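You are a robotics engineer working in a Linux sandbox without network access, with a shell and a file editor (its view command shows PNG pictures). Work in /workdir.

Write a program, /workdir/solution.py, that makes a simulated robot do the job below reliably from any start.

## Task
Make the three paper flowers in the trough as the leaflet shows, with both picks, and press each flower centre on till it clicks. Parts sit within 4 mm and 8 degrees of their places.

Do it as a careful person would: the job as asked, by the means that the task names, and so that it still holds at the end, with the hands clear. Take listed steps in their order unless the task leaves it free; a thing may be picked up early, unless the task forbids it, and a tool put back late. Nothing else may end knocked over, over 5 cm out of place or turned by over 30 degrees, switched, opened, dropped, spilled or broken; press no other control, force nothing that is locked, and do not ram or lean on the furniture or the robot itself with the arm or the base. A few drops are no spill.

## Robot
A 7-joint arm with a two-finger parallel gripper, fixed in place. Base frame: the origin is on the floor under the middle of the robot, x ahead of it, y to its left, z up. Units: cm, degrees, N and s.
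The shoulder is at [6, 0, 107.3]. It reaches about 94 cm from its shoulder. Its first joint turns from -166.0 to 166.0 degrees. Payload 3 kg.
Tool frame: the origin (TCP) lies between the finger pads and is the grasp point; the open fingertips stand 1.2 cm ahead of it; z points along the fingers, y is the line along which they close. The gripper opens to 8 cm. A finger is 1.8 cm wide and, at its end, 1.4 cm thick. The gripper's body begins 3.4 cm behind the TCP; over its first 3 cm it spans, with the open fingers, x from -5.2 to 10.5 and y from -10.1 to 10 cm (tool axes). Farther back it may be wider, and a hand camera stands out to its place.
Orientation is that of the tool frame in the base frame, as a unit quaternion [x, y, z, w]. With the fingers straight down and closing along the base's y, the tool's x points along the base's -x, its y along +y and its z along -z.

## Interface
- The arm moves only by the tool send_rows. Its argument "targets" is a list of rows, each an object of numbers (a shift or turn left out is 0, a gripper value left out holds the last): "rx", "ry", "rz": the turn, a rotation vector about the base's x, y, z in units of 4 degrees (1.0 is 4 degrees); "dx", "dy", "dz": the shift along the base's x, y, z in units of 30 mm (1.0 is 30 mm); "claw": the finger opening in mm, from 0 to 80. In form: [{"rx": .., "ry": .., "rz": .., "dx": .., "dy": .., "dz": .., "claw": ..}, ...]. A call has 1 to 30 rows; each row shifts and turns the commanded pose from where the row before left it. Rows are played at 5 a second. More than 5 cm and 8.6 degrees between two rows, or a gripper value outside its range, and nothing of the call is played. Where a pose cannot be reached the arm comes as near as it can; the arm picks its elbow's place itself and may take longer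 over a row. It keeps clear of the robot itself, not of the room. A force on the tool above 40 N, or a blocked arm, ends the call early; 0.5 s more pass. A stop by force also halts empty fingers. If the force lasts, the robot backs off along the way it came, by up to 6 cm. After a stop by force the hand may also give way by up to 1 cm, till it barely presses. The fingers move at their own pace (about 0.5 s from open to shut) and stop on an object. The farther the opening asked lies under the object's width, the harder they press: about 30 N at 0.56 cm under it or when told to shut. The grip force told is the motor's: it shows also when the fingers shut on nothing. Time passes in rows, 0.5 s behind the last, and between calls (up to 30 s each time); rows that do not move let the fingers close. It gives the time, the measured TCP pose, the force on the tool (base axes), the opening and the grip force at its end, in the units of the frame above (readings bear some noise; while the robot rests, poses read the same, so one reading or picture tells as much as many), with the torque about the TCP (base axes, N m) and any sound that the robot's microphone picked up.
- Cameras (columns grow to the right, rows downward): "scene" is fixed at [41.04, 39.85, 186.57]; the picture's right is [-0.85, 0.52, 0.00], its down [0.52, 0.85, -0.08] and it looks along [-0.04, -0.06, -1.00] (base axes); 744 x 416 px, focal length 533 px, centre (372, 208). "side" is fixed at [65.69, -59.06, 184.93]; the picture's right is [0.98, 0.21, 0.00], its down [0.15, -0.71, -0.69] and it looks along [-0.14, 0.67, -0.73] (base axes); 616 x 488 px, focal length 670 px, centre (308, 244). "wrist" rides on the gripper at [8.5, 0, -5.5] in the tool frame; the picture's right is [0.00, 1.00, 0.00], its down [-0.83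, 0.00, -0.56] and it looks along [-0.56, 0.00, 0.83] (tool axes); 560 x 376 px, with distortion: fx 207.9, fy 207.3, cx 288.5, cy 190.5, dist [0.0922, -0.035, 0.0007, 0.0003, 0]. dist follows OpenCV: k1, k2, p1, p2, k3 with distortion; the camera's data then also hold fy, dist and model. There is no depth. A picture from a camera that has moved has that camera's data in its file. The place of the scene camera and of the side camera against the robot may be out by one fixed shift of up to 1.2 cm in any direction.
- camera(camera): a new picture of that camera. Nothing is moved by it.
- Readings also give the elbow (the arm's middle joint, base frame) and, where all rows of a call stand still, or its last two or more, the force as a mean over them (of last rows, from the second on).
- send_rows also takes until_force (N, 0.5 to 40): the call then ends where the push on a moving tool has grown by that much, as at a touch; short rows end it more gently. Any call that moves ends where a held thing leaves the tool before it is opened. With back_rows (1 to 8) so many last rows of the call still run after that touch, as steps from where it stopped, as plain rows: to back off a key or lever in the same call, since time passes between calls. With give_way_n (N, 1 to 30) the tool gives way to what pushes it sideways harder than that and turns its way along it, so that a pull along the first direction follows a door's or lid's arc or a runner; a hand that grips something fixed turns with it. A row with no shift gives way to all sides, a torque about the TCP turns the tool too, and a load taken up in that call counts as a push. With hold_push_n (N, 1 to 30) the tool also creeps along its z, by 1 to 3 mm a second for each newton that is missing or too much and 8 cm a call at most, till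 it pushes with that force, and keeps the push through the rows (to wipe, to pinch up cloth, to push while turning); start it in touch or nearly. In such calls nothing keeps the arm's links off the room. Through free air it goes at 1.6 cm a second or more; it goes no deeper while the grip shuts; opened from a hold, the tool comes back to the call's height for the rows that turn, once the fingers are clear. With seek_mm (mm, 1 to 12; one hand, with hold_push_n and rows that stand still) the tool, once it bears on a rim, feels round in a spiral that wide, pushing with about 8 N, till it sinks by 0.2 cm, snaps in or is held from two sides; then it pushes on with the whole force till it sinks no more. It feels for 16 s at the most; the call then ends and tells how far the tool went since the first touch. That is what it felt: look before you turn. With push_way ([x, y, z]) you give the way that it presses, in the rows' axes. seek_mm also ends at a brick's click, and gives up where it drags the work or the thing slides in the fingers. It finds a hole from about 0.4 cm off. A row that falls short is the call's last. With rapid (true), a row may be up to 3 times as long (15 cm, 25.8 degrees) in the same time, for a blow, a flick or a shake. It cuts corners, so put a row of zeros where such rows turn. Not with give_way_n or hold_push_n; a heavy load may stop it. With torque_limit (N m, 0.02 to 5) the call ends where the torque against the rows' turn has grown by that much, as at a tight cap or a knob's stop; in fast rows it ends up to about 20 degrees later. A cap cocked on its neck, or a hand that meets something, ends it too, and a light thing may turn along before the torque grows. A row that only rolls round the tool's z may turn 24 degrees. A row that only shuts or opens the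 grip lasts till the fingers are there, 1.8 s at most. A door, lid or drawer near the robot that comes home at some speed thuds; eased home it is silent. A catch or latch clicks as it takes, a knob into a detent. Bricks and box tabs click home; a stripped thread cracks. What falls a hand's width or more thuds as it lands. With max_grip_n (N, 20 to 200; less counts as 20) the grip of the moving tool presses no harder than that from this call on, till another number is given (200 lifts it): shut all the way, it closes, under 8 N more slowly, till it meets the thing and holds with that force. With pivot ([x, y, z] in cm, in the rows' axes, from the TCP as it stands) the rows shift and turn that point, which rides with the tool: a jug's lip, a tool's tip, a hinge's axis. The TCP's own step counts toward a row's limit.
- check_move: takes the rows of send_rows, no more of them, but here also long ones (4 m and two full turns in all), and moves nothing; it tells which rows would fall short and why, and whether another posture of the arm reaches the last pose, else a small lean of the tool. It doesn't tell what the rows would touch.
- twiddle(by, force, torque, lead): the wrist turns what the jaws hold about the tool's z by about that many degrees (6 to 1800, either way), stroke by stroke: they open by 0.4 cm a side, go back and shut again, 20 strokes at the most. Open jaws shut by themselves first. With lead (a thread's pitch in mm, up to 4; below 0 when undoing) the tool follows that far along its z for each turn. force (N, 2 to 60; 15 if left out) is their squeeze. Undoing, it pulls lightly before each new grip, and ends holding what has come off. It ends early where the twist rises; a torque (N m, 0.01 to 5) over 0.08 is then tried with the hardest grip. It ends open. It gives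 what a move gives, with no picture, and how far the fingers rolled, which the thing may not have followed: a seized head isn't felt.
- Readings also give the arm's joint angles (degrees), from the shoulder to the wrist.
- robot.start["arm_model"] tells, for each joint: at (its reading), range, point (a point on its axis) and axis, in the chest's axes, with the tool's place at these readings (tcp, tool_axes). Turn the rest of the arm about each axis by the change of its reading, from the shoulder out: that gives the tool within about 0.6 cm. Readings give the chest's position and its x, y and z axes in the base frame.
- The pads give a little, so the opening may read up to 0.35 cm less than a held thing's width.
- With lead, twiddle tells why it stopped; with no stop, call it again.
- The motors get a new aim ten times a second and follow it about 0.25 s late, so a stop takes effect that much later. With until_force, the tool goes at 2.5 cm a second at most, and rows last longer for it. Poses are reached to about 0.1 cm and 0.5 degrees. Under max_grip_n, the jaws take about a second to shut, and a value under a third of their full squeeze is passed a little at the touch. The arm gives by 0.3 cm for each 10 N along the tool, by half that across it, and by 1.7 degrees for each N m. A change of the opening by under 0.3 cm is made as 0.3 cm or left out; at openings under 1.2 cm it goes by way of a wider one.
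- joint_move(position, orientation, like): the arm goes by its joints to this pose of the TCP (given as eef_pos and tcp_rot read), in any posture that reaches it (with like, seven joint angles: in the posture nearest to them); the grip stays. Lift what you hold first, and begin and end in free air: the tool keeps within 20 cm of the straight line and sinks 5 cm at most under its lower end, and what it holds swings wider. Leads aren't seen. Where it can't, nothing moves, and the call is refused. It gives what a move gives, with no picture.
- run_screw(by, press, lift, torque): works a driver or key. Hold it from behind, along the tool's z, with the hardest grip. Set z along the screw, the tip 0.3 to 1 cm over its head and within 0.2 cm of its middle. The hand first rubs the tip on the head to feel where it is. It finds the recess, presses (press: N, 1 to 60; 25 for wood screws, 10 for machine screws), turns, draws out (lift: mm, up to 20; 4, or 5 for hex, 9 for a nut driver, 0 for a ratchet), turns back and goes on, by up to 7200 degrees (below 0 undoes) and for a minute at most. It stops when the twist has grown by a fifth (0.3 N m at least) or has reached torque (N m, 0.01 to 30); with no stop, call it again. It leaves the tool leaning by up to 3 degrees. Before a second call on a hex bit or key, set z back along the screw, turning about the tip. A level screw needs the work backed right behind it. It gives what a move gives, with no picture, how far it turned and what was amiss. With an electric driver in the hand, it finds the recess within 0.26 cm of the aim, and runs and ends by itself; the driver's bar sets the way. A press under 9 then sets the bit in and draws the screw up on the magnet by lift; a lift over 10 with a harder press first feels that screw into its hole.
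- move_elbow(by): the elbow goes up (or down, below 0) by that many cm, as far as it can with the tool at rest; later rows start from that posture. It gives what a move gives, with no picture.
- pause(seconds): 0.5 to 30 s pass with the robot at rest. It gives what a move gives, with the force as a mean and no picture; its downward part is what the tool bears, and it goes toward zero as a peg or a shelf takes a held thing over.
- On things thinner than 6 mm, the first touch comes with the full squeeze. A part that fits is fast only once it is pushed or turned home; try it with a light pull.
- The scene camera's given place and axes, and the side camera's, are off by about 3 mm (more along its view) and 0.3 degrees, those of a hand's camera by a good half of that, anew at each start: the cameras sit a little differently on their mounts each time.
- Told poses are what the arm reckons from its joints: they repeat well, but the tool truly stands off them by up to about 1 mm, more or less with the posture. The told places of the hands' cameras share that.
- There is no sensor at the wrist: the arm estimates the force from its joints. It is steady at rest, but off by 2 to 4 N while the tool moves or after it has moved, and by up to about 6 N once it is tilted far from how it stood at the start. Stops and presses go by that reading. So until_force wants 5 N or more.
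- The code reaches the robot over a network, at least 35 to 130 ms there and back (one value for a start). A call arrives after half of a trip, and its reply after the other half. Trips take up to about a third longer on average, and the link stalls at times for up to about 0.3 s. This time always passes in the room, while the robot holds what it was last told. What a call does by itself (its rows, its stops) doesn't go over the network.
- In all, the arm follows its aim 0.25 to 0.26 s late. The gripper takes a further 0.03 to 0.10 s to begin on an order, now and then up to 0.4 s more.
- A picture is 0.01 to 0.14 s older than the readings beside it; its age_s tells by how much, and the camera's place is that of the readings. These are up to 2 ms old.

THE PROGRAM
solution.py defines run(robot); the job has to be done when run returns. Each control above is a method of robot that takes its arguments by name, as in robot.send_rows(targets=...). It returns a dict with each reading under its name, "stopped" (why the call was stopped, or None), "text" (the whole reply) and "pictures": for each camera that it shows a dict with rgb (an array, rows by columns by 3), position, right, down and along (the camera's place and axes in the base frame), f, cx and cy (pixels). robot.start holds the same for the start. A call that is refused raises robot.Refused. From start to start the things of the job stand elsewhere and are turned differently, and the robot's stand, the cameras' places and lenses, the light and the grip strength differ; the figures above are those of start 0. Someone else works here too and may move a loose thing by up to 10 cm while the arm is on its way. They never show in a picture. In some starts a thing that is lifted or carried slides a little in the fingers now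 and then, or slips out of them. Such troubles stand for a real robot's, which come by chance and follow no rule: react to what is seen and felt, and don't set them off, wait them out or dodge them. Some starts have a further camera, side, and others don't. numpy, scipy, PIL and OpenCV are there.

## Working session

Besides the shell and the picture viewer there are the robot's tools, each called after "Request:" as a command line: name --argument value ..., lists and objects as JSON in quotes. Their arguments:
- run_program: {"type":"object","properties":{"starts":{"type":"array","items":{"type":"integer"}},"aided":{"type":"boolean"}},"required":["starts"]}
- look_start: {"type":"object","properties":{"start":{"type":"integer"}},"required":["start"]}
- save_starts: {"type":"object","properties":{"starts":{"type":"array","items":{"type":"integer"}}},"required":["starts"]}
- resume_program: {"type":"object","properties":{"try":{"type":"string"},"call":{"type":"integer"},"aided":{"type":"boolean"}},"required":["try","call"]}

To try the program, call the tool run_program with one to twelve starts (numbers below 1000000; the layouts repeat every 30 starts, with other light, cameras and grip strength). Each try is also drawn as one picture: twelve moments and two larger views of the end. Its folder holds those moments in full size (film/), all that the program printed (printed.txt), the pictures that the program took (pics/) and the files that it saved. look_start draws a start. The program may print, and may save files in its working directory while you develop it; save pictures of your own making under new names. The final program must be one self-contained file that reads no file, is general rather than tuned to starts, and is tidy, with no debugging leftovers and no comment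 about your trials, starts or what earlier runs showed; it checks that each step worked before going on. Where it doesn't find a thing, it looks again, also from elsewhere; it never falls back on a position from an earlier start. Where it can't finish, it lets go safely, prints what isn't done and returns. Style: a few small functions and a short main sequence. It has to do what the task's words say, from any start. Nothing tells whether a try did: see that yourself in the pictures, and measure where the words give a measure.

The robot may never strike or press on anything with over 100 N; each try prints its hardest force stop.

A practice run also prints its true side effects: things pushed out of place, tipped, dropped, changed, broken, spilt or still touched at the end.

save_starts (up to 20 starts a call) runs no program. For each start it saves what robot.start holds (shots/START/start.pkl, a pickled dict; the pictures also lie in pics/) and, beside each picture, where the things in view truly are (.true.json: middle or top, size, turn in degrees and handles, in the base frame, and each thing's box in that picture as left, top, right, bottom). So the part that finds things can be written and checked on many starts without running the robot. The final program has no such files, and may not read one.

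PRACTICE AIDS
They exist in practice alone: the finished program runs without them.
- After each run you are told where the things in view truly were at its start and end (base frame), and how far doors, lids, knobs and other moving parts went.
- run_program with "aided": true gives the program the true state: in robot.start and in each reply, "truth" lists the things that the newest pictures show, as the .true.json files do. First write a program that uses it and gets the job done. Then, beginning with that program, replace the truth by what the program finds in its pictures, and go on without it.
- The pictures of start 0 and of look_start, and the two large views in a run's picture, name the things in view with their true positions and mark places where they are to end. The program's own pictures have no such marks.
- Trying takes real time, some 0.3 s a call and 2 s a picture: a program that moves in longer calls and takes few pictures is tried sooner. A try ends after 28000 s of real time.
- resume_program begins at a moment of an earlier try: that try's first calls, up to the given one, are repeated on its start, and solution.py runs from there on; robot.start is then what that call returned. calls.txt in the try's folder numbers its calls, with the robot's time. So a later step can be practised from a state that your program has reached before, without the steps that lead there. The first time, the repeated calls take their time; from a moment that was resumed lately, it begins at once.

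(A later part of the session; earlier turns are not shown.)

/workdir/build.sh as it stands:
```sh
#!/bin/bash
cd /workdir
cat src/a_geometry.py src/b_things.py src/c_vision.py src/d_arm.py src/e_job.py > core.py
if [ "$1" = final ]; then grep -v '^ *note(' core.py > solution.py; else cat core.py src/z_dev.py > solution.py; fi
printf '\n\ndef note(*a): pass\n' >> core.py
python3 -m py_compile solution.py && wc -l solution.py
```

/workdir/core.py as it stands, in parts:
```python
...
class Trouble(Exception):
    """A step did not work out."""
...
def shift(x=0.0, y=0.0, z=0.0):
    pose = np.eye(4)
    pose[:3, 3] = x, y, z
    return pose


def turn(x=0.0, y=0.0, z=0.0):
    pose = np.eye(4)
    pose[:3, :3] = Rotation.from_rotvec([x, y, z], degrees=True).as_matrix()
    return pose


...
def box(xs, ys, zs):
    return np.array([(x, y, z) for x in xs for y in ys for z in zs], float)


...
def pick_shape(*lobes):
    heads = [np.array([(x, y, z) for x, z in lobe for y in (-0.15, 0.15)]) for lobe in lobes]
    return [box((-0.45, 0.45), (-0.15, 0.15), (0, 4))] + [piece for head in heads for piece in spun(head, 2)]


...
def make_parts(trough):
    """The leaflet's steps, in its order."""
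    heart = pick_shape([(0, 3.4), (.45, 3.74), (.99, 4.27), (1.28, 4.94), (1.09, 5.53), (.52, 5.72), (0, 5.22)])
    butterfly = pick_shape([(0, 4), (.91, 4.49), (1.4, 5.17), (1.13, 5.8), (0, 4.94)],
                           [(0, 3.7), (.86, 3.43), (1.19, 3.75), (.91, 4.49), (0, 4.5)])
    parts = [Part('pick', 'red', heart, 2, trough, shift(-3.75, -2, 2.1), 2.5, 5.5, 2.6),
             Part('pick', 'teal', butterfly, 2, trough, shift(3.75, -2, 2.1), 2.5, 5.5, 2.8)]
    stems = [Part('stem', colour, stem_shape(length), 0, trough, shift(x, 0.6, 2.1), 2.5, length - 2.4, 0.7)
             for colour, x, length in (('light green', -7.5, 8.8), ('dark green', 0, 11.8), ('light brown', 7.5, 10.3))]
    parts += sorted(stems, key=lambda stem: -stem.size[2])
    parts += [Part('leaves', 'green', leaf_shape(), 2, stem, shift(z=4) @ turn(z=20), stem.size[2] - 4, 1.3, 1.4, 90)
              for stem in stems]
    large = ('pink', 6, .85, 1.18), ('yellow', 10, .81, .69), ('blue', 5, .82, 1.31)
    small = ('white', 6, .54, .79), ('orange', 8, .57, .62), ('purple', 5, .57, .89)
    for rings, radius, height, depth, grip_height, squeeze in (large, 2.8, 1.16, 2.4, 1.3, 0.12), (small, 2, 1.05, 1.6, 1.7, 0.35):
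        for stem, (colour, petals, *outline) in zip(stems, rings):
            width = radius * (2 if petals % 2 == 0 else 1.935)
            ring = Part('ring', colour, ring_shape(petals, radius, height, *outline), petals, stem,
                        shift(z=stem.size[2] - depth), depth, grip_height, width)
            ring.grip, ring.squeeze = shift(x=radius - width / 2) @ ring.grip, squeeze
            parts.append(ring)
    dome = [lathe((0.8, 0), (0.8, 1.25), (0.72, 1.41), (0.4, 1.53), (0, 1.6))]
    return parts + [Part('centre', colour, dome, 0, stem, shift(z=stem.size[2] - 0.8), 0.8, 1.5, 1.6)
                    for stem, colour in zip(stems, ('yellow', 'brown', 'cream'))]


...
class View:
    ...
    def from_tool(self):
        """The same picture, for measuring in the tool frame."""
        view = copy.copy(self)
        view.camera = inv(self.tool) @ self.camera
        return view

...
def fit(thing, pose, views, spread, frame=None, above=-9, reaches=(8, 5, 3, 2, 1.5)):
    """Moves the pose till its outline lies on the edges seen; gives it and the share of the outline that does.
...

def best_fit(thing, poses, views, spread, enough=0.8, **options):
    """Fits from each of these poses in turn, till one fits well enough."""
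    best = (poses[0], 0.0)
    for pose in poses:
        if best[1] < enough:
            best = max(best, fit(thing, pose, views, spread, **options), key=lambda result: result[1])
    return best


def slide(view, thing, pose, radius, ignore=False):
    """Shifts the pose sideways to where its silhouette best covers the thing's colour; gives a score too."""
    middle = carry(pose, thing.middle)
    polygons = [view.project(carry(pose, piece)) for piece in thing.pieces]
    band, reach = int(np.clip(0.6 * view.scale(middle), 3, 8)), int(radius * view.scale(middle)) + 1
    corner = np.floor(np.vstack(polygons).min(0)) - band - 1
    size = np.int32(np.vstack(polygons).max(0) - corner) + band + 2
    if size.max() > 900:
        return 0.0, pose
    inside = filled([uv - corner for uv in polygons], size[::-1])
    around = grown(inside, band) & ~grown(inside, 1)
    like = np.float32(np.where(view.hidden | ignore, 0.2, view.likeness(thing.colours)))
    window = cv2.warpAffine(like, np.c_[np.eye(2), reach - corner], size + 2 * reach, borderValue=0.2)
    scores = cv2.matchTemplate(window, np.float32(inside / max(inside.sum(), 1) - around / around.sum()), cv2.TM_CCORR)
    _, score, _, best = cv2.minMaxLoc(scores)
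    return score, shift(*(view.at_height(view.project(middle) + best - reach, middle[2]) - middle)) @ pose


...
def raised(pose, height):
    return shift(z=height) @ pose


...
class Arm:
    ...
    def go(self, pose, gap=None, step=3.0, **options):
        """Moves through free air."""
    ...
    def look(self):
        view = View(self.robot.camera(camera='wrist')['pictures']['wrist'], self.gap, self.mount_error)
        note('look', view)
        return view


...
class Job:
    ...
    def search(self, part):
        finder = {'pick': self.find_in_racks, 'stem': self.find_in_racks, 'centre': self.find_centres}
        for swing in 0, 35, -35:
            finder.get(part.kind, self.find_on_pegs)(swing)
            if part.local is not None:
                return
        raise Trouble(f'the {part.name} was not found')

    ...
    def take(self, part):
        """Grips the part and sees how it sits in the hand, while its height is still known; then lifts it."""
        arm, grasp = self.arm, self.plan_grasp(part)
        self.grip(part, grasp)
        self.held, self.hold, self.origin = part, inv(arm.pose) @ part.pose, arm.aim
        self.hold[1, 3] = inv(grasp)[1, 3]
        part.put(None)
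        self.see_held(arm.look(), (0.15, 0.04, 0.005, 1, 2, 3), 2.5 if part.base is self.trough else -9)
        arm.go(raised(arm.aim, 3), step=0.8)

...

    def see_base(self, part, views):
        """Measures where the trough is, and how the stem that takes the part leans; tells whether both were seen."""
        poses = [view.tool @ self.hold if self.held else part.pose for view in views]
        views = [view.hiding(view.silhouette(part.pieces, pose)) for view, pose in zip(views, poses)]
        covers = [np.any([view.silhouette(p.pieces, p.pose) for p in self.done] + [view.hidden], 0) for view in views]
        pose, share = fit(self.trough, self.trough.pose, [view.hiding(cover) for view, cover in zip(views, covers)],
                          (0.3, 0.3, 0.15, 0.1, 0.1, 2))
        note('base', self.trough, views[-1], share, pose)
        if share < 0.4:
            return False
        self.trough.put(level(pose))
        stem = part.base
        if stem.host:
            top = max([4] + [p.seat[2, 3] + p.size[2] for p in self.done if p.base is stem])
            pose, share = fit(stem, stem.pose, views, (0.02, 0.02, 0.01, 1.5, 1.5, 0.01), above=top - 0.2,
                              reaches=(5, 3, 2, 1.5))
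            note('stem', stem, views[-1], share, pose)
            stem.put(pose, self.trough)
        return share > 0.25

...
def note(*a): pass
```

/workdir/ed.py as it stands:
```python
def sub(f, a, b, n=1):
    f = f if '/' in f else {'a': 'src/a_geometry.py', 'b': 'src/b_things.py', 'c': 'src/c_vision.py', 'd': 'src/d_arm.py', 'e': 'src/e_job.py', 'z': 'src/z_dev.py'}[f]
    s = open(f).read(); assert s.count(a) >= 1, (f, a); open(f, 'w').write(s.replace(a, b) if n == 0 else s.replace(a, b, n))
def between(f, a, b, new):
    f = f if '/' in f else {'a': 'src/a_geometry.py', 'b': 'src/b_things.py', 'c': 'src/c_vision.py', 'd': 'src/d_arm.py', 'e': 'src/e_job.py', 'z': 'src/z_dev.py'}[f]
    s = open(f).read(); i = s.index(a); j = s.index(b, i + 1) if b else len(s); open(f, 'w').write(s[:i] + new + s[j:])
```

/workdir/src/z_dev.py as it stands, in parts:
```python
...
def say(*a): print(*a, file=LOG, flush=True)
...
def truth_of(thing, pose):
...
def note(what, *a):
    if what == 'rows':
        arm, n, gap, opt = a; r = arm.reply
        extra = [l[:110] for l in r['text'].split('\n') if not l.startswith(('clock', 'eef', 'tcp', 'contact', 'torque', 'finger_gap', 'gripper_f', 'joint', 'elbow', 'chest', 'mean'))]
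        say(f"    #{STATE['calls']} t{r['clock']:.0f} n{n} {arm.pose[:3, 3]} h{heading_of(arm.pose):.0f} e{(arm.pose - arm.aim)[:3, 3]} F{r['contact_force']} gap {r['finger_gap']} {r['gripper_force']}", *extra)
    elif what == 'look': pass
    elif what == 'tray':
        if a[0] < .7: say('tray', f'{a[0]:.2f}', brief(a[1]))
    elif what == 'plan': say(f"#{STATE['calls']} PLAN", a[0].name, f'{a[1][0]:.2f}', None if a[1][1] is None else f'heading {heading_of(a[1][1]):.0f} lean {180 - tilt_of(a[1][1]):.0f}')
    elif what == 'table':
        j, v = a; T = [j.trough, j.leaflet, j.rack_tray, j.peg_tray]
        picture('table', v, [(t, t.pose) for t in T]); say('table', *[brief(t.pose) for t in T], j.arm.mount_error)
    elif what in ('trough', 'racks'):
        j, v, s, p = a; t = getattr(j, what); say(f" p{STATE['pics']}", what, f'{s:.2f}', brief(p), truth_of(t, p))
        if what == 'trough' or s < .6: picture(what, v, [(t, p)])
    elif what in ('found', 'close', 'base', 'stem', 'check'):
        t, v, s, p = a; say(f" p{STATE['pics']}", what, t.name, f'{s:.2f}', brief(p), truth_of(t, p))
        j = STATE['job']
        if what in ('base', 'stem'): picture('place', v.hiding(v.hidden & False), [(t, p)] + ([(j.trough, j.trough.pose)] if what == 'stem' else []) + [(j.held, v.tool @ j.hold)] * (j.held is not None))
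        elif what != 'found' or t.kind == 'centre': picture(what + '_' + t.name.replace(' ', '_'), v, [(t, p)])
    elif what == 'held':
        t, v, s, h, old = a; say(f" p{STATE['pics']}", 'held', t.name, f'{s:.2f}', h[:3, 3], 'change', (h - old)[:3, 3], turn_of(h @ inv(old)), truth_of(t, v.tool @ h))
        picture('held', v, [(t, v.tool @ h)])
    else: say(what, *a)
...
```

View /workdir/tmp/s.png

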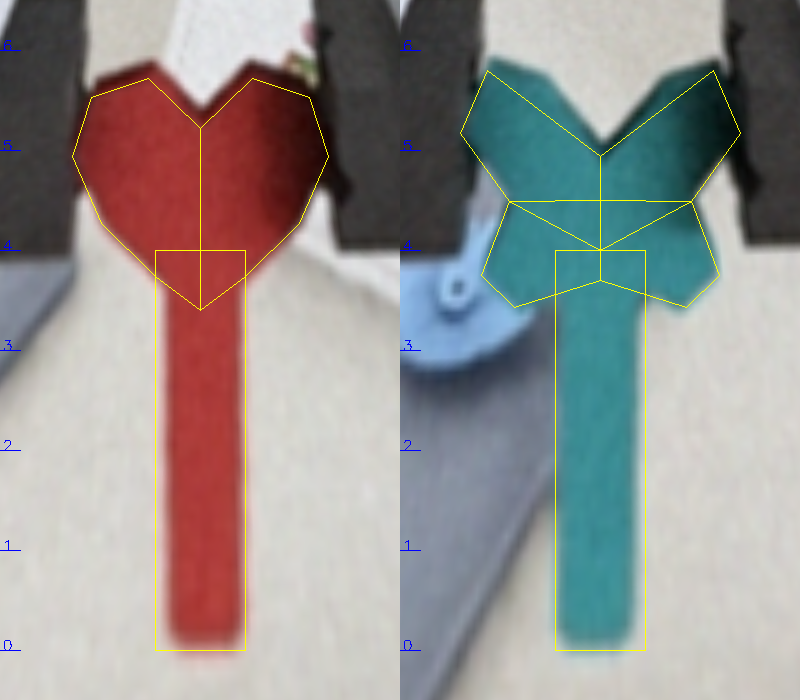

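```bash
cd /workdir && python3 - <<'E'
from ed import *
sub('b', "box((-0.45, 0.45), (-0.15, 0.15), (0, 4))", "box((-0.4, 0.4), (-0.15, 0.15), (0, 4))")
sub('b', "(1.13, 5.8), (0, 4.94)]", "(1.13, 5.72), (.57, 5.56), (0, 4.9)]")
between('c', 'def best_fit', 'def slide', '''def best_fit(thing, poses, views, spread, enough=0.8, **options):
    """The fit from the first of these poses if that is good enough, else the best fit from any of them."""
    results = [fit(thing, poses[0], views, spread, **options)]
    if results[0][1] < enough:
        results += [fit(thing, pose, views, spread, **options) for pose in poses[1:]]
    return max(results, key=lambda result: result[1])


''')
between('e', "        self.see_held(arm.look(), (0.15", '    def see_base', '''        hold, share = fit(part, self.hold, [arm.look().from_tool()], (0.1, 0.04, 0.005, 1, 0.3, 3), np.eye(4),
                          2.5 if part.base is self.trough else -9, (5, 3, 2, 1.5))
        note('rest', part, share, hold, self.hold)
        self.hold = hold if share > 0.6 else self.hold
        if arm.gap < part.width - 0.7:
            raise Trouble(f'the jaws missed the {part.name}')
        arm.go(raised(arm.aim, 3), step=0.8)

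    def see_held(self, view):
        """Measures how the part sits in the hand, where it may slide down or swivel between the pads."""
        part, pads = self.held, shift(z=0.6)
        swivels = (0,) if part.kind == 'centre' else (0, 10, -10, 20, -20)
        holds = [shift(z=z) @ pads @ turn(x, y) @ inv(pads) @ self.hold for z in (0, 0.3, 0.6, -0.3)
                 for y in swivels for x in ((0, 8, -8, 16, -16) if part.kind == 'pick' else (0,))]
        hold, share = best_fit(part, holds, [view.from_tool()], (0.005, 0.04, 0.2, 2, 3 if any(swivels) else 0.3, 3),
                               0.6, frame=pads, reaches=(5, 3, 2, 1.5))
        note('held', part, view, share, hold, self.hold)
        if share < 0.4 or self.arm.gap < max(part.width - 0.7, 0.3):
            raise Trouble(f'the {part.name} is not in the hand')
        self.hold = hold

''')
sub('z', "    elif what == 'held':", "    elif what == 'rest': say(f\" p{STATE['pics']}\", 'rest', a[0].name, f'{a[1]:.2f}', a[2][:3, 3], 'change', (a[2] - a[3])[:3, 3], truth_of(a[0], STATE['job'].arm.pose @ a[2]))\n    elif what == 'held':")
E
./build.sh; cat > st.py <<'E'
"""Summary of runs from their logs."""
import sys, glob, re, numpy as np
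num = lambda s: np.array([float(x) for x in s.split()])
for d in sorted(sum([glob.glob('runs/' + a + '*') for a in sys.argv[1:]], [])):
    L = open(d + '/log.txt').read().split('\n')
    print(d, '|', ' '.join(l[5:].replace(' ', '_', 1) + ';' for l in L if l.startswith('sits') and (abs(float(l.split()[-1])) > 3 or abs(float(l.split()[-2])) > 0.2)))
    n = 0
    for l in L:
        m = re.search(r' held .*change \[([^\]]*)\] \[([^\]]*)\]', l)
        if 'crack' in l or 'thud' in l or 'left the tool' in l or l.startswith('TROUBLE') or (m and (abs(num(m.group(1))[2]) > 0.15 or abs(num(m.group(2))).max() > 3.5)):
            n += 1
            if n < 9: print('   ', re.sub(r' +', ' ', re.sub(r'e\[.*gap|; the commanded.*', '', l.strip()))[:135])
E
```

```text
1067 solution.py
```

Request:
run_program --starts '[3,4,5,6,7,8]' --aided true

```text
start 3: the program ran to its end; ended at 661 s after 515 calls; force stops 0; side effects: none; picture: runs/027_start3/film.png
truly, at the start (base frame, cm): flower trough middle [53.8, 40.3, 77.4], turned 171.0 degrees; short stem middle [77.0, 22.0, 79.9], turned -46.0 degrees; leaf pair middle [31.0, 46.7, 76.7], turned -55.0 degrees; large petal ring middle [37.5, 65.0, 76.9], turned -45.0 degrees; small petal ring middle [37.1, 52.6, 76.8], turned -45.0 degrees; long stem middle [81.5, 17.3, 81.4], turned -46.0 degrees; leaf pair middle [25.0, 52.7, 76.7], turned -40.0 degrees; large petal ring middle [31.5, 71.1, 76.9], turned -45.0 degrees; small petal ring middle [31.1, 58.7, 76.8], turned -45.0 degrees; medium stem middle [72.5, 26.6, 80.6], turned -46.0 degrees; leaf pair middle [19.1, 58.8, 76.7], turned -25.0 degrees; large petal ring middle [43.5, 58.9, 76.9], turned -45.0 degrees; small petal ring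 middle [25.2, 64.7, 76.8], turned -45.0 degrees; heart pick middle [73.0, 13.2, 78.3], turned -46.0 degrees; butterfly pick middle [67.7, 18.6, 78.3], turned -46.0 degrees; flower centre middle [90.7, 11.9, 75.8], turned -64.0 degrees
truly, at the end (base frame, cm): flower trough middle [53.8, 40.3, 77.4], turned 171.0 degrees; short stem middle [61.1, 38.6, 81.5], turned -71.0 degrees; leaf pair middle [61.1, 38.6, 81.5], turned 10.0 degrees; large petal ring middle [61.1, 38.6, 83.9], turned 171.0 degrees; small petal ring middle [61.1, 38.5, 84.7], turned -68.0 degrees; long stem middle [53.7, 39.7, 83.0], turned -25.0 degrees; leaf pair middle [53.7, 39.7, 81.5], turned -166.0 degrees; large petal ring middle [53.7, 39.7, 86.9], turned -80.0 degrees; small petal ring middle [53.7, 39.7, 87.7], turned -53.0 degrees; medium stem middle [46.3, 40.9, 82.2], turned 21.0 degrees; leaf pair middle [46.3, 40.9, 81.5], turned -174.0 degrees; large petal ring middle [46.3, 40.9, 85.4], turned -46.0 degrees; small petal ring middle [46.3, 40.9, 86.2], turned -46.0 degrees; heart pick middle [57.8, 41.7, 79.9], turned -9.0 degrees; butterfly pick middle [50.4, 42.9, 79.9], turned -9.0 degrees; flower centre middle [90.7, 11.9, 75.8], turned -64.0 degrees
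Trying again: no room to take the yellow centre
Trying again: no room to take the yellow centre
Trying again: no room to take the yellow centre
Trying again: no room to take the yellow centre
Trying again: no room to take the yellow centre
Trying again: no room to take the yellow centre
Not done (the yellow centre could not be set): yellow centre, brown centre, cream centre
calls 515 pics 155 cpu 30 done 14

start 4: the program ran to its end; ended at 854 s after 668 calls; force stops 0; side effects: flowers inner broken; flowers inner broken; picture: runs/027_start4/film.png
truly, at the start (base frame, cm): flower trough middle [51.1, 31.4, 77.4], turned 161.0 degrees; short stem middle [82.5, 19.7, 79.9], turned -44.0 degrees; leaf pair middle [28.3, 45.5, 76.7], turned -60.0 degrees; large petal ring middle [36.2, 63.3, 76.9], turned -50.0 degrees; small petal ring middle [34.8, 51.0, 76.8], turned -50.0 degrees; long stem middle [87.2, 15.2, 81.4], turned -44.0 degrees; leaf pair middle [22.8, 51.9, 76.7], turned -45.0 degrees; large petal ring middle [30.6, 69.7, 76.9], turned -50.0 degrees; small petal ring middle [29.3, 57.4, 76.8], turned -50.0 degrees; medium stem middle [77.9, 24.2, 80.6], turned -44.0 degrees; leaf pair middle [17.3, 58.4, 76.7], turned -30.0 degrees; large petal ring middle [41.7, 56.7, 76.9], turned -50.0 degrees; small petal ring middle [23.8, 63.9, 76.8], turned -50.0 degrees; heart pick middle [78.8, 10.8, 78.3], turned -44.0 degrees; butterfly pick middle [73.4, 16.0, 78.3], turned -44.0 degrees; flower centre middle [77.9, 5.3, 76.3], turned 41.0 degrees
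truly, at the end (base frame, cm): flower trough middle [51.1, 31.4, 77.4], turned 161.0 degrees; short stem middle [58.0, 28.3, 81.5], turned 19.0 degrees; leaf pair middle [57.9, 28.4, 81.5], turned 0.0 degrees; large petal ring middle [58.0, 28.4, 83.9], turned -138.0 degrees; small petal ring middle [58.0, 28.4, 84.7], turned -138.0 degrees; long stem middle [50.9, 30.8, 83.0], turned -22.0 degrees; leaf pair middle [50.9, 30.8, 81.5], turned -179.0 degrees; large petal ring middle [50.9, 30.8, 86.9], turned -92.0 degrees; small petal ring middle [50.9, 30.8, 87.7], turned -113.0 degrees; medium stem middle [43.8, 33.3, 82.2], turned 12.0 degrees; leaf pair middle [43.8, 33.3, 81.5], turned 5.0 degrees; large petal ring middle [43.9, 33.2, 85.1], turned -51.0 degrees; small petal ring middle [43.9, 33.2, 85.8], turned -50.0 degrees; heart pick middle [55.3, 32.0, 79.9], turned -19.0 degrees; butterfly pick middle [48.2, 34.5, 79.9], turned -18.0 degrees; flower centre middle [58.0, 28.3, 85.9], turned -28.0 degrees
Trying again: the green leaves is not in the hand
Trying again: the brown centre did not go in
calls 668 pics 186 cpu 36 done 17

start 5: the program ran to its end; ended at 502 s after 405 calls; force stops 0; side effects: none; picture: runs/027_start5/film.png
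truly, at the start (base frame, cm): flower trough middle [46.4, 41.6, 77.4], turned 22.0 degrees; short stem middle [77.4, 29.1, 79.9], turned -48.0 degrees; leaf pair middle [25.1, 57.6, 76.7], turned -57.0 degrees; large petal ring middle [32.2, 75.8, 76.9], turned -47.0 degrees; small petal ring middle [31.3, 63.4, 76.8], turned -47.0 degrees; long stem middle [81.8, 24.3, 81.4], turned -48.0 degrees; leaf pair middle [19.3, 63.9, 76.7], turned -42.0 degrees; large petal ring middle [26.4, 82.0, 76.9], turned -47.0 degrees; small petal ring middle [25.6, 69.7, 76.8], turned -47.0 degrees; medium stem middle [73.1, 33.9, 80.6], turned -48.0 degrees; leaf pair middle [13.5, 70.1, 76.7], turned -27.0 degrees; large petal ring middle [38.0, 69.5, 76.9], turned -47.0 degrees; small petal ring middle [19.8, 75.8, 76.8], turned -47.0 degrees; heart pick middle [73.1, 20.5, 78.3], turned -48.0 degrees; butterfly pick middle [68.0, 26.1, 78.3], turned -48.0 degrees; flower centre middle [76.1, 23.4, 76.3], turned 110.0 degrees
truly, at the end (base frame, cm): flower trough middle [46.4, 41.6, 77.4], turned 22.0 degrees; short stem middle [39.2, 39.3, 81.5], turned -84.0 degrees; leaf pair middle [39.2, 39.3, 81.5], turned -135.0 degrees; large petal ring middle [32.2, 75.8, 76.9], turned -47.0 degrees; small petal ring middle [31.3, 63.4, 76.8], turned -47.0 degrees; long stem middle [46.2, 42.2, 83.0], turned -23.0 degrees; leaf pair middle [46.2, 42.1, 81.5], turned -136.0 degrees; large petal ring middle [26.4, 82.0, 76.9], turned -47.0 degrees; small petal ring middle [25.6, 69.7, 76.8], turned -47.0 degrees; medium stem middle [53.1, 45.0, 82.2], turned -54.0 degrees; leaf pair middle [53.1, 45.0, 81.5], turned -136.0 degrees; large petal ring middle [38.0, 69.5, 76.9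], turned -47.0 degrees; small petal ring middle [19.8, 75.8, 76.8], turned -47.0 degrees; heart pick middle [43.7, 38.3, 79.9], turned 23.0 degrees; butterfly pick middle [50.7, 41.2, 79.9], turned 22.0 degrees; flower centre middle [76.1, 23.4, 76.3], turned 110.0 degrees
Trying again: the pink ring is not in the hand
Trying again: the pink ring is not in the hand
Trying again: the pink ring is not in the hand
Trying again: the pink ring is not in the hand
Trying again: the pink ring is not in the hand
Trying again: the pink ring is not in the hand
Not done (the pink ring could not be set): pink ring, yellow ring, blue ring, white ring, orange ring, purple ring, yellow centre, brown centre, cream centre
calls 405 pics 115 cpu 23 done 8

start 6: the program ran to its end; ended at 210 s after 153 calls; force stops 0; side effects: none; picture: runs/027_start6/film.png
truly, at the start (base frame, cm): flower trough middle [45.9, 35.0, 77.4], turned -126.0 degrees; short stem middle [73.6, 26.2, 79.9], turned -45.0 degrees; leaf pair middle [26.5, 47.8, 76.7], turned -58.0 degrees; large petal ring middle [33.8, 65.9, 76.9], turned -48.0 degrees; small petal ring middle [32.8, 53.5, 76.8], turned -48.0 degrees; long stem middle [78.2, 21.6, 81.4], turned -45.0 degrees; leaf pair middle [20.8, 54.2, 76.7], turned -43.0 degrees; large petal ring middle [28.1, 72.2, 76.9], turned -48.0 degrees; small petal ring middle [27.1, 59.9, 76.8], turned -48.0 degrees; medium stem middle [69.0, 30.8, 80.6], turned -45.0 degrees; leaf pair middle [15.1, 60.5, 76.7], turned -28.0 degrees; large petal ring middle [39.6, 59.5, 76.9], turned -48.0 degrees; small petal ring middle [21.5, 66.1, 76.8], turned -48.0 degrees; heart pick middle [69.7, 17.4, 78.3], turned -45.0 degrees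; butterfly pick middle [64.4, 22.7, 78.3], turned -45.0 degrees; flower centre middle [81.4, 14.9, 76.3], turned -170.0 degrees
truly, at the end (base frame, cm): flower trough middle [45.9, 35.0, 77.4], turned -126.0 degrees; short stem middle [73.6, 26.2, 79.9], turned -45.0 degrees; leaf pair middle [26.5, 47.8, 76.7], turned -58.0 degrees; large petal ring middle [33.8, 65.9, 76.9], turned -48.0 degrees; small petal ring middle [32.8, 53.5, 76.8], turned -48.0 degrees; long stem middle [46.4, 34.6, 83.0], turned -21.0 degrees; leaf pair middle [20.8, 54.2, 76.7], turned -43.0 degrees; large petal ring middle [28.1, 72.2, 76.9], turned -48.0 degrees; small petal ring middle [27.1, 59.9, 76.8], turned -48.0 degrees; medium stem middle [49.2, 28.5, 75.5], turned -11.0 degrees; leaf pair middle [15.1, 60.5, 76.7], turned -28.0 degrees; large petal ring middle [39.6, 59.5, 76.9], turned -48.0 degrees; small petal ring middle [21.5, 66.1, 76.8], turned -48.0 degrees; heart pick middle [46.5, 39.2, 79.9], turned 54.0 degrees; butterfly pick middle [42.0, 33.2, 79.9], turned 54.0 degrees; flower centre middle [81.4, 14.9, 76.3], turned -170.0 degrees
Trying again: the light brown stem is not in the hand
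Trying again: the light brown stem was not found
Trying again: the light brown stem was not found
Trying again: the light brown stem was not found
Trying again: the light brown stem was not found
Trying again: the light brown stem was not found
Not done (the light brown stem could not be set): light brown stem, light green stem, green leaves, green leaves, green leaves, pink ring, yellow ring, blue ring, white ring, orange ring, purple ring, yellow centre, brown centre, cream centre
calls 153 pics 47 cpu 9 done 3

start 7: the program ran to its end; ended at 635 s after 517 calls; force stops 0; side effects: flowers inner broken; flowers inner broken; picture: runs/027_start7/film.png
truly, at the start (base frame, cm): flower trough middle [45.6, 47.0, 77.4], turned -130.0 degrees; short stem middle [68.5, 31.0, 79.9], turned -34.0 degrees; leaf pair middle [21.3, 56.7, 76.7], turned -55.0 degrees; large petal ring middle [27.7, 75.1, 76.9], turned -45.0 degrees; small petal ring middle [27.3, 62.8, 76.8], turned -45.0 degrees; long stem middle [73.9, 27.3, 81.4], turned -34.0 degrees; leaf pair middle [15.3, 62.7, 76.7], turned -40.0 degrees; large petal ring middle [21.6, 81.1, 76.9], turned -45.0 degrees; small petal ring middle [21.3, 68.8, 76.8], turned -45.0 degrees; medium stem middle [63.1, 34.6, 80.6], turned -34.0 degrees; leaf pair middle [9.3, 68.8, 76.7], turned -25.0 degrees; large petal ring middle [33.7, 69.1, 76.9], turned -45.0 degrees; small petal ring middle [15.3, 74.7, 76.8], turned -45.0 degrees; heart pick middle [66.4, 21.5, 78.3], turned -34.0 degrees; butterfly pick middle [60.1, 25.7, 78.3], turned -34.0 degrees; flower centre middle [71.4, 15.2, 76.3], turned -67.0 degrees
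truly, at the end (base frame, cm): flower trough middle [45.6, 47.0, 77.4], turned -130.0 degrees; short stem middle [50.9, 52.3, 81.5], turned -11.0 degrees; leaf pair middle [50.9, 52.3, 81.5], turned -106.0 degrees; large petal ring middle [50.9, 52.3, 83.9], turned -130.0 degrees; small petal ring middle [50.9, 52.3, 84.7], turned -71.0 degrees; long stem middle [46.0, 46.6, 83.0], turned 5.0 degrees; leaf pair middle [46.0, 46.6, 81.5], turned -111.0 degrees; large petal ring middle [46.1, 46.6, 86.9], turned -22.0 degrees; small petal ring middle [21.4, 68.9, 76.8], turned -43.0 degrees; medium stem middle [41.2, 40.9, 82.2], turned -40.0 degrees; leaf pair middle [41.2, 40.9, 81.5], turned -111.0 degrees; large petal ring middle [41.1, 40.9, 85.4], turned -131.0 degrees; small petal ring middle [15.4, 74.8, 76.8], turned -45.0 degrees; heart pick middle [46.5, 51.1, 79.9], turned 50.0 degrees; butterfly pick middle [41.6, 45.4, 79.9], turned 49.0 degrees; flower centre middle [71.4, 15.2, 76.3], turned -67.0 degrees
Trying again: the orange ring is not in the hand
Trying again: the orange ring is not in the hand
Trying again: the orange ring is not in the hand
Trying again: the orange ring is not in the hand
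Trying again: the orange ring is not in the hand
Trying again: the orange ring is not in the hand
Not done (the orange ring could not be set): orange ring, purple ring, yellow centre, brown centre, cream centre
calls 517 pics 146 cpu 26 done 12

start 8: the program ran to its end; ended at 734 s after 561 calls; force stops 0; side effects: none; picture: runs/027_start8/film.png
truly, at the start (base frame, cm): flower trough middle [46.5, 32.7, 77.4], turned -154.0 degrees; short stem middle [69.2, 23.0, 79.9], turned -44.0 degrees; leaf pair middle [23.4, 43.3, 76.7], turned -61.0 degrees; large petal ring middle [31.5, 61.0, 76.9], turned -51.0 degrees; small petal ring middle [30.0, 48.7, 76.8], turned -51.0 degrees; long stem middle [73.9, 18.5, 81.4], turned -44.0 degrees; leaf pair middle [18.0, 49.8, 76.7], turned -46.0 degrees; large petal ring middle [26.1, 67.5, 76.9], turned -51.0 degrees; small petal ring middle [24.6, 55.2, 76.8], turned -51.0 degrees; medium stem middle [64.6, 27.6, 80.6], turned -44.0 degrees; leaf pair middle [12.6, 56.4, 76.7], turned -31.0 degrees; large petal ring middle [37.0, 54.3, 76.9], turned -51.0 degrees; small petal ring middle [19.2, 61.8, 76.8], turned -51.0 degrees; heart pick middle [65.5, 14.1, 78.3], turned -44.0 degrees; butterfly pick middle [60.1, 19.3, 78.3], turned -44.0 degrees; flower centre middle [75.6, 22.7, 76.3], turned -177.0 degrees
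truly, at the end (base frame, cm): flower trough middle [46.5, 32.7, 77.4], turned -154.0 degrees; short stem middle [53.5, 35.4, 81.5], turned -37.0 degrees; leaf pair middle [53.5, 35.4, 81.5], turned -131.0 degrees; large petal ring middle [53.5, 35.4, 83.9], turned -151.0 degrees; small petal ring middle [53.5, 35.5, 84.7], turned -92.0 degrees; long stem middle [46.8, 32.2, 83.0], turned -19.0 degrees; leaf pair middle [46.8, 32.1, 81.5], turned -130.0 degrees; large petal ring middle [46.8, 32.2, 86.9], turned -118.0 degrees; small petal ring middle [46.8, 32.2, 87.7], turned -107.0 degrees; medium stem middle [40.1, 28.9, 82.2], turned -20.0 degrees; leaf pair middle [40.0, 28.9, 81.5], turned -131.0 degrees; large petal ring middle [40.0, 28.9, 85.4], turned -155.0 degrees; small petal ring middle [40.0, 28.9, 86.2], turned -155.0 degrees; heart pick middle [49.1, 36.1, 79.9], turned 26.0 degrees; butterfly pick middle [42.3, 32.9, 79.9], turned 25.0 degrees; flower centre middle [53.5, 35.4, 85.9], turned -83.0 degrees
Trying again: the green leaves did not go in
Trying again: no room to take the brown centre
Trying again: no room to take the brown centre
Trying again: no room to take the brown centre
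Trying again: no room to take the brown centre
Trying again: no room to take the brown centre
Trying again: no room to take the brown centre
Not done (the brown centre could not be set): brown centre, cream centre
calls 561 pics 161 cpu 38 done 15
```

```bash
cd /workdir && ls && wc -l src/*.py && python3 st.py 027 2>&1 | head -150
```

```text
__pycache__
build.sh
bundle.py
cam.py
core.py
data.py
dev.py
ed.py
exp.sh
lg.sh
pics
runs
rv.py
shapes.py
sheet.py
shots
solution.py
src
st.py
start0
t1.py
t2.py
t3.py
t4.py
t5.py
t6.py
tmp
truth.py
tv.py
vis.py
   64 src/a_geometry.py
  150 src/b_things.py
  225 src/c_vision.py
  105 src/d_arm.py
  458 src/e_job.py
   65 src/z_dev.py
 1067 total
runs/027_start3 | green_leaves -0.01 3.2; green_leaves 0.01 -3.9;
    TROUBLE no room to take the yellow centre
    TROUBLE no room to take the yellow centre
    TROUBLE no room to take the yellow centre
    TROUBLE no room to take the yellow centre
    TROUBLE no room to take the yellow centre
    TROUBLE no room to take the yellow centre
runs/027_start4 | green_leaves -0.0 5.5; orange_ring -0.17 4.6; purple_ring -0.1 3.9;
    p50 held green leaves 0.92 [ 0.09 -0. 1.27] change [ 0.02 -0. 0.02] [-1.43 1.52 -6.6 ] | err [ 0.17 -0.1 0.1 ] yaw -0.4 true tilt 0
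    #236 t321 n4 [17.48 58.37 91.83] h150 0.75 0.1 heard: thud stopped in row 4: the held thing left the tool
    p65 held green leaves 0.00 [-0.12 -0. 0.99] change [-0.24 -0. -0.3 ] [ -0. -20. 0.]
    TROUBLE the green leaves is not in the hand
    p66 held green leaves 0.00 [ 0.24 -0. 1.26] change [ 0.12 0. -0.03] [ 0. 10. 0.]
    #459 t608 n1 [29.48 57.5 78.06] h130 3.57 2.1 heard: crack
    p129 held orange ring 0.59 [ 0.05 -0.13 1.7 ] change [-0.04 -0.12 -0.03] [ 4. -2.05 2.65] | err [ 0.25 -0.1 0.12] yaw -4.7 true tilt 2
    #488 t641 n1 [51.05 30.71 89.02] h27 3.63 4.3 stopped in row 1: the held thing left the tool
runs/027_start5 | 
    p84 held pink ring 0.00 [ 0.48 -0.01 1.52] change [ 0.11 -0. 0.25] [ 0.07 9.87 -0.08]
    TROUBLE the pink ring is not in the hand
    p85 held pink ring 0.01 [ 0.48 -0.01 1.81] change [ 0.12 -0. 0.55] [ 0.04 10.3 0.24]
    p90 held pink ring 0.00 [0.52 0.02 1.69] change [ 0.19 -0. 0.47] [ 0.03 20.05 -0.07]
    TROUBLE the pink ring is not in the hand
    p91 held pink ring 0.01 [0.42 0.02 1.2 ] change [ 0.1 -0. -0.02] [ 0.1 9.84 -0.12]
    p96 held pink ring 0.03 [0.27 0.02 1.81] change [-0.1 0.01 0.51] [-0.27 -8.44 0.25]
    TROUBLE the pink ring is not in the hand
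runs/027_start6 | 
    #110 t153 n11 [54.47 30.77 98.5 ] h64 0.0 33.2 heard: thud stopped in row 6: the held thing left the tool
    p31 held light brown stem 0.00 [2.5 0.01 8.12] change [2.52 0. 0.16] [-0. 20. 0.]
    TROUBLE the light brown stem is not in the hand
    p32 held light brown stem 0.00 [2.5 0.01 7.82] change [ 2.52 0. -0.14] [-0. 20. 0.]
    TROUBLE the light brown stem was not found
    TROUBLE the light brown stem was not found
    TROUBLE the light brown stem was not found
    TROUBLE the light brown stem was not found
runs/027_start7 | green_leaves -0.04 3.8; yellow_ring -0.22 0.0;
    p60 held green leaves 0.98 [ 0.11 -0.01 1.37] change [ 0.01 -0. 0.01] [0.58 0.45 8.08] | err [-0.08 0.03 0.09] yaw -0.1 true tilt 0
    #332 t426 n1 [33.56 69.19 77.62] h153 5.27 0.5 stopped in row 1: the held thing left the tool
    #365 t464 n1 [27.28 62.82 78.04] h105 3.36 2.9 heard: crack stopped in row 1: the held thing left the tool
    #397 t502 n1 [21.31 68.78 78.02] h135 3.56 0.1 heard: crack
    p115 held orange ring 0.02 [ 0.35 -0.01 2.08] change [ 0.4 -0.01 0.4 ] [ 0.53 21.18 -0.3 ]
    TROUBLE the orange ring is not in the hand
    p116 held orange ring 0.02 [ 0.18 -0.01 2.42] change [ 0.23 -0.01 0.74] [ 0.41 11.32 -0.49]
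    p121 held orange ring 0.02 [ 0.22 -0.01 2.47] change [ 0.24 -0.01 0.77] [ 0.49 11.63 -0.66]
runs/027_start8 | green_leaves 0.07 4.8; green_leaves -0.04 3.7; yellow_ring -0.24 0.2; orange_ring -0.31 2.0; purple_ring -0.22 -0.9; yellow_centre 0.25 -0.0;
    TROUBLE the green leaves did not go in
    p51 held green leaves 0.95 [ 0.17 -0.01 1.27] change [-0. -0.02 0.01] [ 0.95 -0. 7.54] | err [-0.02 -0.09 0.09] yaw -0.3 true tilt 2
    #326 t435 n1 [26.08 67.59 77.62] h147 5.46 1.2 stopped in row 1: the held thing left the tool
    TROUBLE no room to take the brown centre
    TROUBLE no room to take the brown centre
    TROUBLE no room to take the brown centre
    TROUBLE no room to take the brown centre
    TROUBLE no room to take the brown centre
```

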